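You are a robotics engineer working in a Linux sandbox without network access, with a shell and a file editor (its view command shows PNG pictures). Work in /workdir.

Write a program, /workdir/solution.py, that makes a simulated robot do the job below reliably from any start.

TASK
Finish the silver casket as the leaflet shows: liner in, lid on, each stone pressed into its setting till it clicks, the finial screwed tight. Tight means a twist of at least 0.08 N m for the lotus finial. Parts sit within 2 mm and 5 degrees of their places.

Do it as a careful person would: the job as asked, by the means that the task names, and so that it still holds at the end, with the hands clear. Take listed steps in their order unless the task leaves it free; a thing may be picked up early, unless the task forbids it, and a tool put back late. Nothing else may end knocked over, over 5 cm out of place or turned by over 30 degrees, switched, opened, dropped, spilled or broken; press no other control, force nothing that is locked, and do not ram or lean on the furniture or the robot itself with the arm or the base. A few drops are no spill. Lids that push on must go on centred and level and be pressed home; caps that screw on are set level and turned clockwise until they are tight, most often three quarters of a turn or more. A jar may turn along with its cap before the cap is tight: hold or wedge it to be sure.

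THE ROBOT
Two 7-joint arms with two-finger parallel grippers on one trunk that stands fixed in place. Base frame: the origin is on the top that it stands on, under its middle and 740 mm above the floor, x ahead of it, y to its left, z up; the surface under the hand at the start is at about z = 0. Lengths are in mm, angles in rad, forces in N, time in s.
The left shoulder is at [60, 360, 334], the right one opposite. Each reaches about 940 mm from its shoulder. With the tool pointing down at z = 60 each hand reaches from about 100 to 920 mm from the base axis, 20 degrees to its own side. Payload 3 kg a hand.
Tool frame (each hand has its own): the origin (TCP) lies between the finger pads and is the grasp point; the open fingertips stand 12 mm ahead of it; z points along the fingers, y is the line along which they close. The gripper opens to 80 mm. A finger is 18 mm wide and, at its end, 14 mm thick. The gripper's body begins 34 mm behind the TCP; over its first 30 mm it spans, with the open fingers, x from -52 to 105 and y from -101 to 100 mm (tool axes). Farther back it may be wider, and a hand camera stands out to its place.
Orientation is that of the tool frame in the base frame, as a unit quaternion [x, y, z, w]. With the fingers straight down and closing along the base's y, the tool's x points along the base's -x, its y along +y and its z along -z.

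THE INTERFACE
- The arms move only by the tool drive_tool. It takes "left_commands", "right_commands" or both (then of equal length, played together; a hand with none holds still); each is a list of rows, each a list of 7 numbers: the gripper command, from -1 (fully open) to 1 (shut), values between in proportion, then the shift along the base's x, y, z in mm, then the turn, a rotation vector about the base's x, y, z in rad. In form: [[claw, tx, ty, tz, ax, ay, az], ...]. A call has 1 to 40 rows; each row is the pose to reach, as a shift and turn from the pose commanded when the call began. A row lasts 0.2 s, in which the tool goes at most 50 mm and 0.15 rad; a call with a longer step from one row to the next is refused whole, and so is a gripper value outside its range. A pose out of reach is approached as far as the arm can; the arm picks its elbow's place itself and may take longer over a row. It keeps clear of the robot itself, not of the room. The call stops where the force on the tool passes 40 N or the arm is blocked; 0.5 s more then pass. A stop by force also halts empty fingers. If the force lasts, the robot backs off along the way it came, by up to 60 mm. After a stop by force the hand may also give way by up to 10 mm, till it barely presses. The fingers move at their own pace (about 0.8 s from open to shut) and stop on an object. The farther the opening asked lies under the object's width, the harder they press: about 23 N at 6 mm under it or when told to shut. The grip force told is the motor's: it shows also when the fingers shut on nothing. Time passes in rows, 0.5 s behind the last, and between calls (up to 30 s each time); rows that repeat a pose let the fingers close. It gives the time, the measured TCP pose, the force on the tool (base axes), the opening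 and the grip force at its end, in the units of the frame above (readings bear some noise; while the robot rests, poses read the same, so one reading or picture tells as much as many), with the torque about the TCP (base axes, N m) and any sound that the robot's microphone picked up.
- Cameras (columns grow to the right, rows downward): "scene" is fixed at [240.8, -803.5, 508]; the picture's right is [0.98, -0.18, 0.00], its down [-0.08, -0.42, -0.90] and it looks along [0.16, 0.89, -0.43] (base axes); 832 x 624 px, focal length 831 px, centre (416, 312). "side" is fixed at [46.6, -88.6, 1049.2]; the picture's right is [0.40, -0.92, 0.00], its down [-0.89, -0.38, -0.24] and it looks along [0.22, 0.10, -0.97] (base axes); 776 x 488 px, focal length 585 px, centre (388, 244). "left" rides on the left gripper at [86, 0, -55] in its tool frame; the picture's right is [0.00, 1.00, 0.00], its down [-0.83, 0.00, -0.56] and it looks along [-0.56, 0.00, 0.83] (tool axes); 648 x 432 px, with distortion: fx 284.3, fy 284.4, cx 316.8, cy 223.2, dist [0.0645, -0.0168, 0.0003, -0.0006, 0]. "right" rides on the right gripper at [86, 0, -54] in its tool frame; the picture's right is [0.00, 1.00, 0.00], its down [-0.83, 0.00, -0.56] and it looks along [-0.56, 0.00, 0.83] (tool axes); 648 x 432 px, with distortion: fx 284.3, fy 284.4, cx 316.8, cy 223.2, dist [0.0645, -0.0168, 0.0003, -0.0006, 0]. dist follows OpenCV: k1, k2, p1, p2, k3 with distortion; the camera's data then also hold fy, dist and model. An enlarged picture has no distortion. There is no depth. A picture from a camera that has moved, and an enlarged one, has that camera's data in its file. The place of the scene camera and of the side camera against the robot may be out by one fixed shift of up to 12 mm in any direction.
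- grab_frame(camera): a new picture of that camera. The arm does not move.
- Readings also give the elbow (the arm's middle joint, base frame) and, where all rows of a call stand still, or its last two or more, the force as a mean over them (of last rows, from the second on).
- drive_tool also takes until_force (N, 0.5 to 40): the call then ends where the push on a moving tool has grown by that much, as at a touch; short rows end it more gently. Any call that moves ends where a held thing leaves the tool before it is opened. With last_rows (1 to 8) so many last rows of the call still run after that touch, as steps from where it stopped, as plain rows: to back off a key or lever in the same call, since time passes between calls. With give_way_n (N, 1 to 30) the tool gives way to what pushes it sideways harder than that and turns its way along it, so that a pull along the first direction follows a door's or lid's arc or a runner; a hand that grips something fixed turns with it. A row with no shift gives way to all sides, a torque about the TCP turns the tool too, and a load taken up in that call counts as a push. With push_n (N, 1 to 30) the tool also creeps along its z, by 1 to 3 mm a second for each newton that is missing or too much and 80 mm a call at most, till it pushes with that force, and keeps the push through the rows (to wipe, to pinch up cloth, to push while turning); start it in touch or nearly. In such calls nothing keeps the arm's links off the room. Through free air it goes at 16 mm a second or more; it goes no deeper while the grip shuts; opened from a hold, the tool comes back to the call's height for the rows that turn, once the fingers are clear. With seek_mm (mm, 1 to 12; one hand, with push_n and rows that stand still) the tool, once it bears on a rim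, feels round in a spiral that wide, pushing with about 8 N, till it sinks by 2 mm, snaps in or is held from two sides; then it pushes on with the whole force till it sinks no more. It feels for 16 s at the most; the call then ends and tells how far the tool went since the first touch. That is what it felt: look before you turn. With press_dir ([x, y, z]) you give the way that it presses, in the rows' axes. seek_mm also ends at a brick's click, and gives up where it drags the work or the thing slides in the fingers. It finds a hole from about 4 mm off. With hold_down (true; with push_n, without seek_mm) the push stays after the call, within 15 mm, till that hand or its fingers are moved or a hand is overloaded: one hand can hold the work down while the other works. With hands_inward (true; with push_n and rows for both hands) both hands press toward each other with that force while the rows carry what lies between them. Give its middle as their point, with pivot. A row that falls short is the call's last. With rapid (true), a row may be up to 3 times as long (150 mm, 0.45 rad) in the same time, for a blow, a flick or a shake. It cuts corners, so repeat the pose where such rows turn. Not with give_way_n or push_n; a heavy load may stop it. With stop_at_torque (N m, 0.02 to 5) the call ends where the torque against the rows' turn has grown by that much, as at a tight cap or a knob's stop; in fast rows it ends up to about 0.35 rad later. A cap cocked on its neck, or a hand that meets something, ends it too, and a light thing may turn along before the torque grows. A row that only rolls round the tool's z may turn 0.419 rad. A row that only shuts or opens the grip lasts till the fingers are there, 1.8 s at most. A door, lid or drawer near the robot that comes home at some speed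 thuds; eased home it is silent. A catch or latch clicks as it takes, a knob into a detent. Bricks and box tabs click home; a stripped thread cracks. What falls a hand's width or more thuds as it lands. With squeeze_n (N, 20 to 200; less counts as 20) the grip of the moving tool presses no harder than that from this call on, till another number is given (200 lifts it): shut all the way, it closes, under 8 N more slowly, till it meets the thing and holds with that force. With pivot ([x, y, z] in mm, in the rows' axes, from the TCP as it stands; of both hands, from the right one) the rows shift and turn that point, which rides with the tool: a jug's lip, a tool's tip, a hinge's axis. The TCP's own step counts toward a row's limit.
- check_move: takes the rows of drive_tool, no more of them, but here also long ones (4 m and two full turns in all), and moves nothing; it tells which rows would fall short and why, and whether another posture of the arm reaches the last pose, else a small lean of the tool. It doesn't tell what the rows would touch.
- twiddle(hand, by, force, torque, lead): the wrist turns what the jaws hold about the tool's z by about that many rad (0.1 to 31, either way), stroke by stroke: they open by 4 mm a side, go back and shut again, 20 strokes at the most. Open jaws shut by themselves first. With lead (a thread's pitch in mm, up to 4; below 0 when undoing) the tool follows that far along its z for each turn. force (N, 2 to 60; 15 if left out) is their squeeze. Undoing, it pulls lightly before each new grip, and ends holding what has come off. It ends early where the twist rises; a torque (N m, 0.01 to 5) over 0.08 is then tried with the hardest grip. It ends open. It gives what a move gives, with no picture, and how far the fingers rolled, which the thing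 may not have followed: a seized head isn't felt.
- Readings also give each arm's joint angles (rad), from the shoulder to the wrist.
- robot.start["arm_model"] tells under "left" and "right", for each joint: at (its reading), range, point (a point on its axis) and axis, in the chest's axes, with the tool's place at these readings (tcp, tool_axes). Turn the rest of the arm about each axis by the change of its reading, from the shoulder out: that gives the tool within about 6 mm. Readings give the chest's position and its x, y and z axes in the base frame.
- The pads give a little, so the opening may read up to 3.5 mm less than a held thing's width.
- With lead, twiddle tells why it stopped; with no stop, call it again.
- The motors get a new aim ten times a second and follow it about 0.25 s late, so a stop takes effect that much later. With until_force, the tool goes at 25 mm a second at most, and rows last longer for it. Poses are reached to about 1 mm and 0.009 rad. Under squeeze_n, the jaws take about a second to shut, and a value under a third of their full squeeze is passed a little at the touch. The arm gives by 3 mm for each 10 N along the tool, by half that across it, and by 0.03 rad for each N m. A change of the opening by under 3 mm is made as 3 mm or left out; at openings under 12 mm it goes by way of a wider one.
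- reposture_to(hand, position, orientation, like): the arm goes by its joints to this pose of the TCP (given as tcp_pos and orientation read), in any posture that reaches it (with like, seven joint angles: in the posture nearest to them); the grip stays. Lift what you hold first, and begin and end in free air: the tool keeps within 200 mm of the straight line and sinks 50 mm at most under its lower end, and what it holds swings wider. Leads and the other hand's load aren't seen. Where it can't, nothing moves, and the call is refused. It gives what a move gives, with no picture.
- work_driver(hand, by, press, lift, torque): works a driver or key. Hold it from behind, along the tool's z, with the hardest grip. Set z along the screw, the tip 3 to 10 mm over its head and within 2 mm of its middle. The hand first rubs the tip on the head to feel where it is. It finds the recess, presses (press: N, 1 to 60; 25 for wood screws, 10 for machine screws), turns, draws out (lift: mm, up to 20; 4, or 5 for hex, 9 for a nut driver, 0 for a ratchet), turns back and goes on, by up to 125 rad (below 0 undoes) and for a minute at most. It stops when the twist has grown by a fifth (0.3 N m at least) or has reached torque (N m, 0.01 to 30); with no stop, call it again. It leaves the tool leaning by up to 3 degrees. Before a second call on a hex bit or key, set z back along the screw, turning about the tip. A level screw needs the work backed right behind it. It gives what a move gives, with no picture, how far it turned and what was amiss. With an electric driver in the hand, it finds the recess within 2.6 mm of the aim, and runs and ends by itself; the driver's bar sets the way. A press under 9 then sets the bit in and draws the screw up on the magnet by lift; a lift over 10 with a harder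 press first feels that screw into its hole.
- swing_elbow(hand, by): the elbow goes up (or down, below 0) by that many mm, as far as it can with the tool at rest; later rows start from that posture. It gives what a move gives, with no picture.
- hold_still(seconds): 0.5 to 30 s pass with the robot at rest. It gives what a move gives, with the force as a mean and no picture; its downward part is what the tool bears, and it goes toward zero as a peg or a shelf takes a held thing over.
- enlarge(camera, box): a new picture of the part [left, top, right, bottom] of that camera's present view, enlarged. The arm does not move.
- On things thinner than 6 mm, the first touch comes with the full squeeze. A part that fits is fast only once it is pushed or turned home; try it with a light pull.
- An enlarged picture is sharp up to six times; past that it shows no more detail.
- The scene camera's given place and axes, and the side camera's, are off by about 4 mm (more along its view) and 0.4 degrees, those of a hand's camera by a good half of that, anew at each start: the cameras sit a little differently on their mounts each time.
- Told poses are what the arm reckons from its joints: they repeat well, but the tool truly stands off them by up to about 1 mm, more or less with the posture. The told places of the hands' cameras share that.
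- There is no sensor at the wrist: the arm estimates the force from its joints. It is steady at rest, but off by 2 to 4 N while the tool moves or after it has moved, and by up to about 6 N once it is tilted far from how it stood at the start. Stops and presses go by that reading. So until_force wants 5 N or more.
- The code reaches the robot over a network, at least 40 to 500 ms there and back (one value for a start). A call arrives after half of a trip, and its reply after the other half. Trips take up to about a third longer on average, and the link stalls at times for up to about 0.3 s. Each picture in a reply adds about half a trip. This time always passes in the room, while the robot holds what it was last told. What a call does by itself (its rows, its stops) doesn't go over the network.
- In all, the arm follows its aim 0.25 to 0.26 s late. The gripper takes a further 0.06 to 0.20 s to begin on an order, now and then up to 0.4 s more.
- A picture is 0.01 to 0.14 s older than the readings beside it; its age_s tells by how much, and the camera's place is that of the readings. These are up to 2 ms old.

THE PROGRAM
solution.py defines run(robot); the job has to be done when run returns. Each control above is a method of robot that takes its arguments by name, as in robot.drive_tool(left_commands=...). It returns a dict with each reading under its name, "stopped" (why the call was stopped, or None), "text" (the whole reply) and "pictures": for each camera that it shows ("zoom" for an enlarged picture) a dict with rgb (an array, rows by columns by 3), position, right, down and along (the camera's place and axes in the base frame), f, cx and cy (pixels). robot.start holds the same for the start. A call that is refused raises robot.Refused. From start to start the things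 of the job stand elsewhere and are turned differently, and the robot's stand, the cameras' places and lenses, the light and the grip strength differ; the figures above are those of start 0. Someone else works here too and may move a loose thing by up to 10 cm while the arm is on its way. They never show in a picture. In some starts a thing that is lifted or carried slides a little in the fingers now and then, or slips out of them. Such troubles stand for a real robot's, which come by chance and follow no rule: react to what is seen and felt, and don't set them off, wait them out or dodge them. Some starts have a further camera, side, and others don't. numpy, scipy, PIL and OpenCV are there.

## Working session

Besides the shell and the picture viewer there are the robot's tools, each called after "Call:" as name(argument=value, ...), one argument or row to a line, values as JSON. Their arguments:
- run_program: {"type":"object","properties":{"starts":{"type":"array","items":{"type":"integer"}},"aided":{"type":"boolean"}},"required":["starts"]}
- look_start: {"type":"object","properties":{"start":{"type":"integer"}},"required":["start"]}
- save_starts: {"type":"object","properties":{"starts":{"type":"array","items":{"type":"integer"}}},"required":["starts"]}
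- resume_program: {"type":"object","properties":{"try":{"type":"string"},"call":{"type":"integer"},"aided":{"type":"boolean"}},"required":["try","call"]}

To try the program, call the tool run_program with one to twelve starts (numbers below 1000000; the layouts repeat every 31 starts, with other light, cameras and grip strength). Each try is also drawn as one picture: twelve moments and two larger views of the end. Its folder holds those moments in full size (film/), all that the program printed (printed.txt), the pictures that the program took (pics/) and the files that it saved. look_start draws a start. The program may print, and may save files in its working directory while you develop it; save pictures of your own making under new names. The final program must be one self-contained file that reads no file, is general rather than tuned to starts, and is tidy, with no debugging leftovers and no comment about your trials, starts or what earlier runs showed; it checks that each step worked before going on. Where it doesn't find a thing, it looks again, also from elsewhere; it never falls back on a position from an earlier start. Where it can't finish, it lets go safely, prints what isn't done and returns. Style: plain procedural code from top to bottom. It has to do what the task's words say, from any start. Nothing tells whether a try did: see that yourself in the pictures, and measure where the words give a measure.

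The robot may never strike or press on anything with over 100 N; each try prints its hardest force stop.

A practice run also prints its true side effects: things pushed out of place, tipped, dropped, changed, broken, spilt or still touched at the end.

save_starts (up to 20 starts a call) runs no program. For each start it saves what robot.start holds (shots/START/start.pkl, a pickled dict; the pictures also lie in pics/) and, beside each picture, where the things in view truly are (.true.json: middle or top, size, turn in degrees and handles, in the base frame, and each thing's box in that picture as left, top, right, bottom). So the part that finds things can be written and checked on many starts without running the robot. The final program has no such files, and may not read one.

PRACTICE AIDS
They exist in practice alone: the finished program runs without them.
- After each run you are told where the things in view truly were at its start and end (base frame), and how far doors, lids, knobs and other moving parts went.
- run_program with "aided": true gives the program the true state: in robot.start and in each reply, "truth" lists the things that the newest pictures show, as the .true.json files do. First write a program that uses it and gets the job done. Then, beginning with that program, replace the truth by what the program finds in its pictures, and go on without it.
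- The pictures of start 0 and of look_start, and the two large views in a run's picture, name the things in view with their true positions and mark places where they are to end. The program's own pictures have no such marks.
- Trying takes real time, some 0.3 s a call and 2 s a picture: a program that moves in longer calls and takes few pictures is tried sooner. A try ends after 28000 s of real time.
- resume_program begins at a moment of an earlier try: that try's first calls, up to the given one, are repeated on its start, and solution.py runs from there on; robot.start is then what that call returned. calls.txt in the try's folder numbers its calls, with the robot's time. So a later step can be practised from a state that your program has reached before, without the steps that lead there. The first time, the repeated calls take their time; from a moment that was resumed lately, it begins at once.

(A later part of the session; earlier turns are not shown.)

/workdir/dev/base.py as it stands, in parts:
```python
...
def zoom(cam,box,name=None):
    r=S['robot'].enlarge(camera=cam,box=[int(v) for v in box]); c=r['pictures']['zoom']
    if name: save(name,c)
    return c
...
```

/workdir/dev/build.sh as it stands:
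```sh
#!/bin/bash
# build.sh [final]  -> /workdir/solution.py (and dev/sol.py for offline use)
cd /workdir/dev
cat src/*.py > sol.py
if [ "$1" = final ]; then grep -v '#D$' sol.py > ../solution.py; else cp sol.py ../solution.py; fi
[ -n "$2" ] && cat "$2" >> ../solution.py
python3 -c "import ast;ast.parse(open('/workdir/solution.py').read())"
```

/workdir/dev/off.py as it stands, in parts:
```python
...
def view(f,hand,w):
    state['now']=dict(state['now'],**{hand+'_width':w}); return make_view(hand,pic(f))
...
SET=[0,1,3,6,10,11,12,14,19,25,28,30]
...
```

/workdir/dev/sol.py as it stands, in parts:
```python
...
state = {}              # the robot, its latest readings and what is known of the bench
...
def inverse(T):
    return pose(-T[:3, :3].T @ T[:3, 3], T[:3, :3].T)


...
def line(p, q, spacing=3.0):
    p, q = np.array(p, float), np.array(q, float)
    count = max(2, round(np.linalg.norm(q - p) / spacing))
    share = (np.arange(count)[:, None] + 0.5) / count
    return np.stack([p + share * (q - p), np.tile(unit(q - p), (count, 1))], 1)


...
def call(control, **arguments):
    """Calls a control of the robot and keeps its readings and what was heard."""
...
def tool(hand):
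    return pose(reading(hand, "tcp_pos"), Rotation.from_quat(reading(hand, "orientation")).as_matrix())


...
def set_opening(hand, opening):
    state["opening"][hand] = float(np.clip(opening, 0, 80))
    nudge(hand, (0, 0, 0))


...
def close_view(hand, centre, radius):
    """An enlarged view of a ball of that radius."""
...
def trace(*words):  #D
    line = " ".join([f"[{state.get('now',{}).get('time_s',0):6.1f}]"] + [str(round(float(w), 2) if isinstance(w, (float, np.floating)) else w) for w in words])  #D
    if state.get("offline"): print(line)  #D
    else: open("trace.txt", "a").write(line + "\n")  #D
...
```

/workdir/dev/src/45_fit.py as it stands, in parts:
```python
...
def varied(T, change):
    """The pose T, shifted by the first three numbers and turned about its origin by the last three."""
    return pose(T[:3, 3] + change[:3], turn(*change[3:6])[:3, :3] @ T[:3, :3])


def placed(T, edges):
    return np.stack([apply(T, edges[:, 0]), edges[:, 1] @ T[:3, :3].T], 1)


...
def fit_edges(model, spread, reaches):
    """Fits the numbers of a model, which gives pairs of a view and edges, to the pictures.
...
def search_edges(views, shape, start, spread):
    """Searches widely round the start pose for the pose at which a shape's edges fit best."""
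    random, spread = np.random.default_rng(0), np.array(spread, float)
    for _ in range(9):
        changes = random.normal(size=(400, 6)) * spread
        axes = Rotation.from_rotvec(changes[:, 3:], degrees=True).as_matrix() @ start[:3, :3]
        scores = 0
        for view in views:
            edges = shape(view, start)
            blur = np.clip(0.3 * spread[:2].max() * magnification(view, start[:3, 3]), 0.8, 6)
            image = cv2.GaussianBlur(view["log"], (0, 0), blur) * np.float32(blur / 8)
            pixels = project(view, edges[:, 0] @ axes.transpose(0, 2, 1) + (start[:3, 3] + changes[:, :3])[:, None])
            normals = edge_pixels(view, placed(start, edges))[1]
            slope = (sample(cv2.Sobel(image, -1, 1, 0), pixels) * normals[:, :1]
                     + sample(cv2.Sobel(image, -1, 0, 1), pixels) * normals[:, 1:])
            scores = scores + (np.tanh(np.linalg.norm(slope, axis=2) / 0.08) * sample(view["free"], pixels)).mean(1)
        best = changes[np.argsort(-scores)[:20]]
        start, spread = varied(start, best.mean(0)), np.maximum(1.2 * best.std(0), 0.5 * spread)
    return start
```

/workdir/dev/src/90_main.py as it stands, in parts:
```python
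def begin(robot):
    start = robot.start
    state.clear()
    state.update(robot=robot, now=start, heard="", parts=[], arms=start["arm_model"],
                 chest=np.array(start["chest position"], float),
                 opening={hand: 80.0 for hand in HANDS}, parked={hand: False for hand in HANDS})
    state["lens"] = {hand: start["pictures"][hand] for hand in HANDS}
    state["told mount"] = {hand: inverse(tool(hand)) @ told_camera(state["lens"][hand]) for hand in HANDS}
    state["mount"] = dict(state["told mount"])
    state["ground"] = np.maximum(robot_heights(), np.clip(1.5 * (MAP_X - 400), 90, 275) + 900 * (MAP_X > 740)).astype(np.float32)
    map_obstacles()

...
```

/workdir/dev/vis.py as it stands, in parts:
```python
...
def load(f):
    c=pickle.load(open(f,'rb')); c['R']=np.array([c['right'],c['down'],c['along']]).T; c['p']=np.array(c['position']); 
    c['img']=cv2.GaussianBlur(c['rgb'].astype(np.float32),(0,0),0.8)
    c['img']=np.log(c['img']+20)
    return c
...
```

View /workdir/v/m.png

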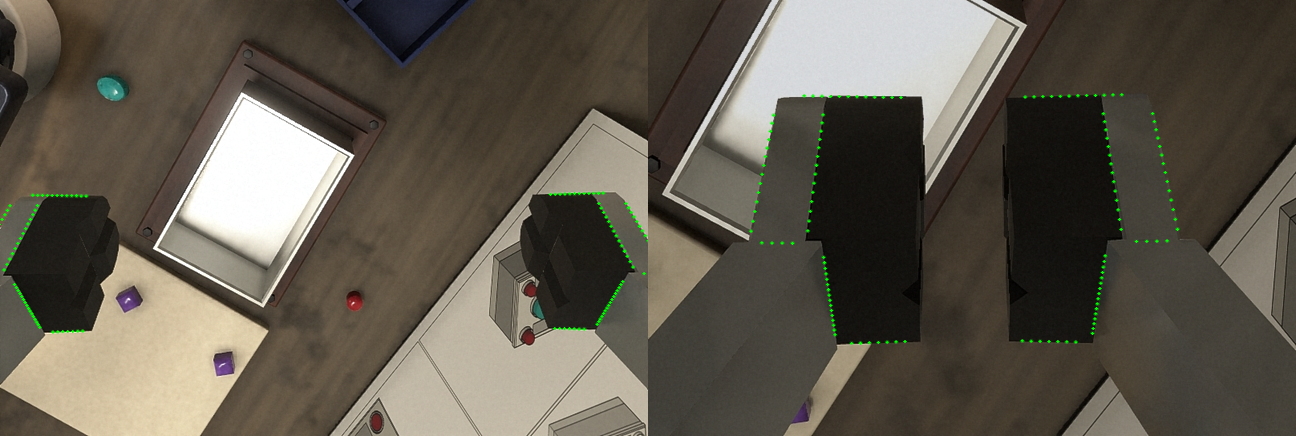

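```bash
cd /workdir/dev; python3 - <<'E'
s=open('src/45_fit.py').read()
s=s.replace('''    random, spread = np.random.default_rng(0), np.array(spread, float)
    for _ in range(9):
        changes = random.normal(size=(400, 6)) * spread''','''    spread = np.array(spread, float)
    for count in (1500, 800, 400, 400, 300, 300, 300, 300):
        changes = state["random"].normal(size=(count, 6)) * spread''').replace("0.8, 6)","0.8, 9)")
s+='''def finger_edges(opening):
    lines = [((8.3, 1.5, 11.2), (8.3, 12, 11.3)), ((-9, 1, -4.05), (-9, 7, -4.05)), ((9, 9.25, -4), (9, 9.25, 9)),
             ((9, 14.2, -4), (9, 14.1, 9)), ((-7, 7.9, -4.5), (7, 7.9, -4.5)), ((9, 10, -4.7), (9, 13.5, -4.7))]
    return np.vstack([line(*(np.array(ends) + [0, opening / 2, 0]) * [1, side, 1], 0.9)
                      for ends in lines for side in (1, -1)])


def calibrate(hand):
    """Finds how the camera sits on the hand, from where it sees the open and the shut fingers."""
    views = []
    for opening, radius in ((80, 62), (8, 32)):
        set_opening(hand, opening)
        call("hold_still", seconds=0.5)
        views.append(close_view(hand, tool(hand)[:3, 3], radius))
        views[-1]["free"][5:-5, 5:-5] = 1
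    state["mount"][hand] = finger_mount(views)


def finger_mount(views):
    told, camera = views[0]["tool"], views[0]["camera"]
    fits = []
    while len(fits) < 2 or len(fits) < 6 and max(fit[0] for fit in fits) < 0.7:
        start = search_edges(views, lambda view, T: finger_edges(view["opening"]), told, [2.5, 2.5, 2.5, 0, 0, 0])

        def model(x):
            fingers = varied(start, np.r_[x[:3], x[3] * camera[:3, 2]])
            return [(view, placed(fingers, finger_edges(view["opening"] + slack))) for view, slack in zip(views, x[4:])]

        x, quality = fit_edges(model, [3, 3, 3, 0.15, 0.05, 0.3], [1.0, 0.6, 0.4])
        fits.append((quality, inverse(varied(start, np.r_[x[:3], x[3] * camera[:3, 2]])) @ camera))
    quality, mount = max(fits, key=lambda fit: fit[0])
    trace("calibrated", [round(fit[0], 2) for fit in fits], mount[:3, 3], (inverse(told) @ camera)[:3, 3])  #D
    return mount if quality > 0.5 else inverse(told) @ camera


'''
open('src/45_fit.py','w').write(s)
s=open('src/90_main.py').read()
s=s.replace('heard="", parts=[],','heard="", parts=[], random=np.random.default_rng(0),')
open('src/90_main.py','w').write(s)
E
./build.sh; cat > t1.py <<'E'
from off import *
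C=[]
for n in SET:
    start(n); fs=sorted(glob.glob('../runs/013_start%d/pics/*zoom.png'%n)); ws=[float(l.split()[-1]) for l in open('../runs/013_start%d/trace.txt'%n) if 'width' in l]
    for j,h in enumerate(('right','left')):
        vs=[view(fs[2*j+i],h,ws[2*j+i]) for i in (0,1)]
        for v in vs: v['free'][5:-5,5:-5]=1
        t=time.time(); print(n,h,end=' '); M=finger_mount(vs); C.append(M[:3,3]-state['told mount'][h][:3,3])
print(np.mean(C,0),np.std(C,0),time.time()-t)
E
python3 t1.py
```

```text
0 right [   0.0] calibrated [np.float64(0.9), np.float64(0.89)] [ 86.24   0.07 -53.56] [ 85.61   0.89 -54.03]
0 left [   0.0] calibrated [np.float64(0.81), np.float64(0.81)] [ 88.75  -2.64 -56.11] [ 85.51  -0.69 -55.11]
1 right [   0.0] calibrated [np.float64(0.85), np.float64(0.85)] [ 86.69  -1.29 -51.51] [ 85.59   0.81 -54.  ]
1 left [   0.0] calibrated [np.float64(0.84), np.float64(0.82)] [ 84.49   0.23 -52.33] [ 85.51  -0.71 -55.03]
3 right [   0.0] calibrated [np.float64(0.83), np.float64(0.83)] [ 83.86   1.38 -55.04] [ 86.12   0.93 -54.06]
3 left [   0.0] calibrated [np.float64(0.91), np.float64(0.9)] [ 86.39   1.03 -51.45] [ 84.9   -0.07 -54.7 ]
6 right [   0.0] calibrated [np.float64(0.87), np.float64(0.88)] [ 82.35  -0.8  -52.19] [ 84.59  -0.49 -54.2 ]
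6 left [   0.0] calibrated [np.float64(0.86), np.float64(0.86)] [ 86.3    0.97 -55.38] [ 86.59   0.01 -54.7 ]
10 right [   0.0] calibrated [np.float64(0.91), np.float64(0.9)] [ 85.43   0.81 -53.02] [ 86.51   0.   -54.21]
10 left [   0.0] calibrated [np.float64(0.73), np.float64(0.73)] [ 88.47   1.32 -54.31] [ 85.02   0.24 -54.74]
11 right [   0.0] calibrated [np.float64(0.94), np.float64(0.91)] [ 86.92  -1.87 -55.01] [ 86.6   -0.01 -54.18]
11 left [   0.0] calibrated [np.float64(0.79), np.float64(0.81)] [ 85.15  -0.88 -53.01] [ 85.09   0.47 -54.99]
12 right [   0.0] calibrated [np.float64(0.87), np.float64(0.86)] [ 86.83   0.45 -52.76] [ 85.1   -0.78 -54.1 ]
12 left [   0.0] calibrated [np.float64(0.9), np.float64(0.89)] [ 83.12  -0.48 -51.77] [ 86.1    0.25 -54.91]
14 right [   0.0] calibrated [np.float64(0.89), np.float64(0.89)] [ 81.94  -1.25 -50.49] [ 85.9   -0.39 -54.2 ]
14 left [   0.0] calibrated [np.float64(0.77), np.float64(0.78)] [ 83.06   0.87 -46.65] [ 85.6    0.7  -54.61]
19 right [   0.0] calibrated [np.float64(0.92), np.float64(0.92)] [ 84.93   3.65 -54.32] [ 85.7   -1.11 -54.01]
19 left [   0.0] calibrated [np.float64(0.91), np.float64(0.91)] [ 86.21   0.51 -51.6 ] [ 86.09   0.69 -54.71]
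25 right [   0.0] calibrated [np.float64(0.85), np.float64(0.85)] [ 86.85  -1.57 -54.42] [ 85.9   -0.81 -54.03]
25 left [   0.0] calibrated [np.float64(0.9), np.float64(0.9)] [ 86.02   0.11 -50.53] [ 86.5    0.71 -54.79]
28 right [   0.0] calibrated [np.float64(0.89), np.float64(0.89)] [ 86.44  -3.36 -54.2 ] [ 86.6   -0.27 -54.2 ]
28 left [   0.0] calibrated [np.float64(0.89), np.float64(0.89)] [ 84.79   2.29 -53.57] [ 85.38   0.6  -54.79]
30 right [   0.0] calibrated [np.float64(0.81), np.float64(0.83)] [ 90.4   -0.37 -54.89] [ 85.41  -0.61 -54.11]
30 left [   0.0] calibrated [np.float64(0.92), np.float64(0.9)] [ 85.26  -0.1  -51.04] [ 86.39   0.89 -54.7 ]
[-0.06 -0.09  1.58] [2.05 1.57 2.14] 0.669215202331543
```

```bash
cd /workdir/dev; cat e7.py | head -60; ls ../runs/009_start1; head -c 1500 ../runs/009_start1/printed.txt; python3 -c "
import json;d=json.load(open('/workdir/shots/0/pics/000_scene.true.json'));print(d.keys());print(d['things'][:3])"; grep -l "0.12\|\.12\*" e*.py
```

```text
def run(robot):
    init(robot); h='right'; S['claw'][h]=1-20/40
    Lp=np.array([263.4,61.8,56])
    def m(*a,**k):
        r=mv(*a,quiet=True,**k); print('    ',k,pose(h)[0],'cmd',S['cmd'][h][0],'F',r[h+'_ft_force'],r[h+'_wrist_torque'],r.get('heard'),r['time_s']); return r
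    def press(nm,tgt,yaw,top):
        m(h,[tgt[0],tgt[1],115],down(yaw),w=0,hold=3)
        m(h,[tgt[0],tgt[1],56+top+12+5],hold=2)
        e=pose(h)[0]-S['cmd'][h][0]; e[2]=0
        r=m(h,S['cmd'][h][0]-e,hold=2); F0=np.array(r[h+'_ft_force'])
        p=S['cmd'][h][0].copy(); p[2]=56+top+12+1.5
        r=m(h,p,step=1,hold=3)
        for i in range(12):
            F=np.array(r[h+'_ft_force'])-F0
            p=p+[.12*F[0],.12*F[1],-1]
            r=m(h,p,step=.5,hold=3)
            if r.get('heard') or F[2]>27: break
        m(h,p+[0,0,40]); m(h,[tgt[0],tgt[1],100],down(yaw,-25),w=30); shot(h,[tgt[0],tgt[1],60],16,nm+'_set'); m(h,[tgt[0],tgt[1],120],down(yaw))
    press('ga',[293,107.3],90,10)
    press('tq',[264,92.3],90,11)
calls.txt
film
film.png
ga_set.pkl
ga_set.png
pics
printed.txt
solution.py
tq_set.pkl
tq_set.png
     {'w': 0, 'hold': 3} [293.2 107.  115. ] cmd [293.  107.3 115. ] F [-0.5, 0.1, 0.6] [0.05, -0.01, 0.06] None 191.9
     {'hold': 2} [293.4 106.7  82.8] cmd [293.  107.3  83. ] F [0.1, 0.7, -0.1] [-0.05, -0.03, 0.09] None 193.1
     {'hold': 2} [292.8 107.9  82.6] cmd [292.6 107.9  83. ] F [-0.2, 0.1, -0.2] [-0.03, -0.08, 0.07] None 194.3
     {'step': 1, 'hold': 3} [293.3 107.9  79.7] cmd [292.6 107.9  79.5] F [-0.3, 0.6, 0.9] [0.03, -0.05, 0.12] None 196.3
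     {'step': 0.5, 'hold': 3} [293.4 107.9  79.7] cmd [292.59 107.96  78.5 ] F [-0.4, 0.2, 2.5] [0.01, -0.04, 0.12] None 198.0
     {'step': 0.5, 'hold': 3} [293.4 108.   79.5] cmd [292.56 107.97  77.5 ] F [-0.9, -0.9, 5.2] [-0.01, -0.02, 0.12] None 199.8
     {'step': 0.5, 'hold': 3} [293.5 108.1  79.5] cmd [292.48 107.85  76.5 ] F [-1.3, -1.8, 7.9] [-0.01, -0.03, 0.12] None 201.6
     {'step': 0.5, 'hold': 3} [293.5 108.   79.3] cmd [292.35 107.62  75.5 ] F [-0.4, -0.5, 9.6] [0.0, -0.04, 0.11] None 203.4
     {'step': 0.5, 'hold': 3} [293.7 108.1  79.2] cmd [292.32 107.55  74.5 ] F [-0.3, -0.6, 11.7] [0.0, -0.06, 0.11] None 205.2
     {'step': 0.5, 'hold': 3} [293.1 108.   78.1] cmd [292.31 107.47  73.5 ] F [-1.3, -2.0, 12.7] [-0.05, -0.03, 0.08] snap 207.0
     {} [292.2 107.5 112. ] cmd [292.31 107.47 113.5 ] F [1.5, 0.9, -1.1] [0.02, 0.05, -0.13] None 207.8
     {'w': 30} [294.1 107.1 100.1] cmd [293.  107.3 100. ] F [1.4, -0.9, -1.2] [0.28, 0.06, 0.2] None 209.2
     {} [293.5 106.6 119.6] cmd [293.  107.3 120. ]dict_keys(['time_s', 'things'])
[{'name': 'velvet liner', 'centre': [398.0, 268.0, 14.0], 'size': [108.0, 72.0, 28.0], 'yaw': -57.0, 'tilt': 0, 'foot_top_z': [0.0, 28.0], 'box': [350, 274, 438, 327]}, {'name': 'casket lid', 'centre': [68.0, 142.0, 16.0], 'size': [118.0, 82.0, 32.0], 'yaw': 178.0, 'tilt': 0, 'foot_top_z': [0.0, 32.0], 'box': [98, 346, 199, 389]}, {'name': 'oval turquoise', 'centre': [261.0, -146.0, 14.0], 'size': [16.0, 22.0, 11.0], 'yaw': -81.0, 'tilt': 0, 'foot_top_z': [8.0, 19.0], 'box': [310, 479, 333, 496]}]
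e1.py
e2.py
e4.py
e7.py
e9.py
```

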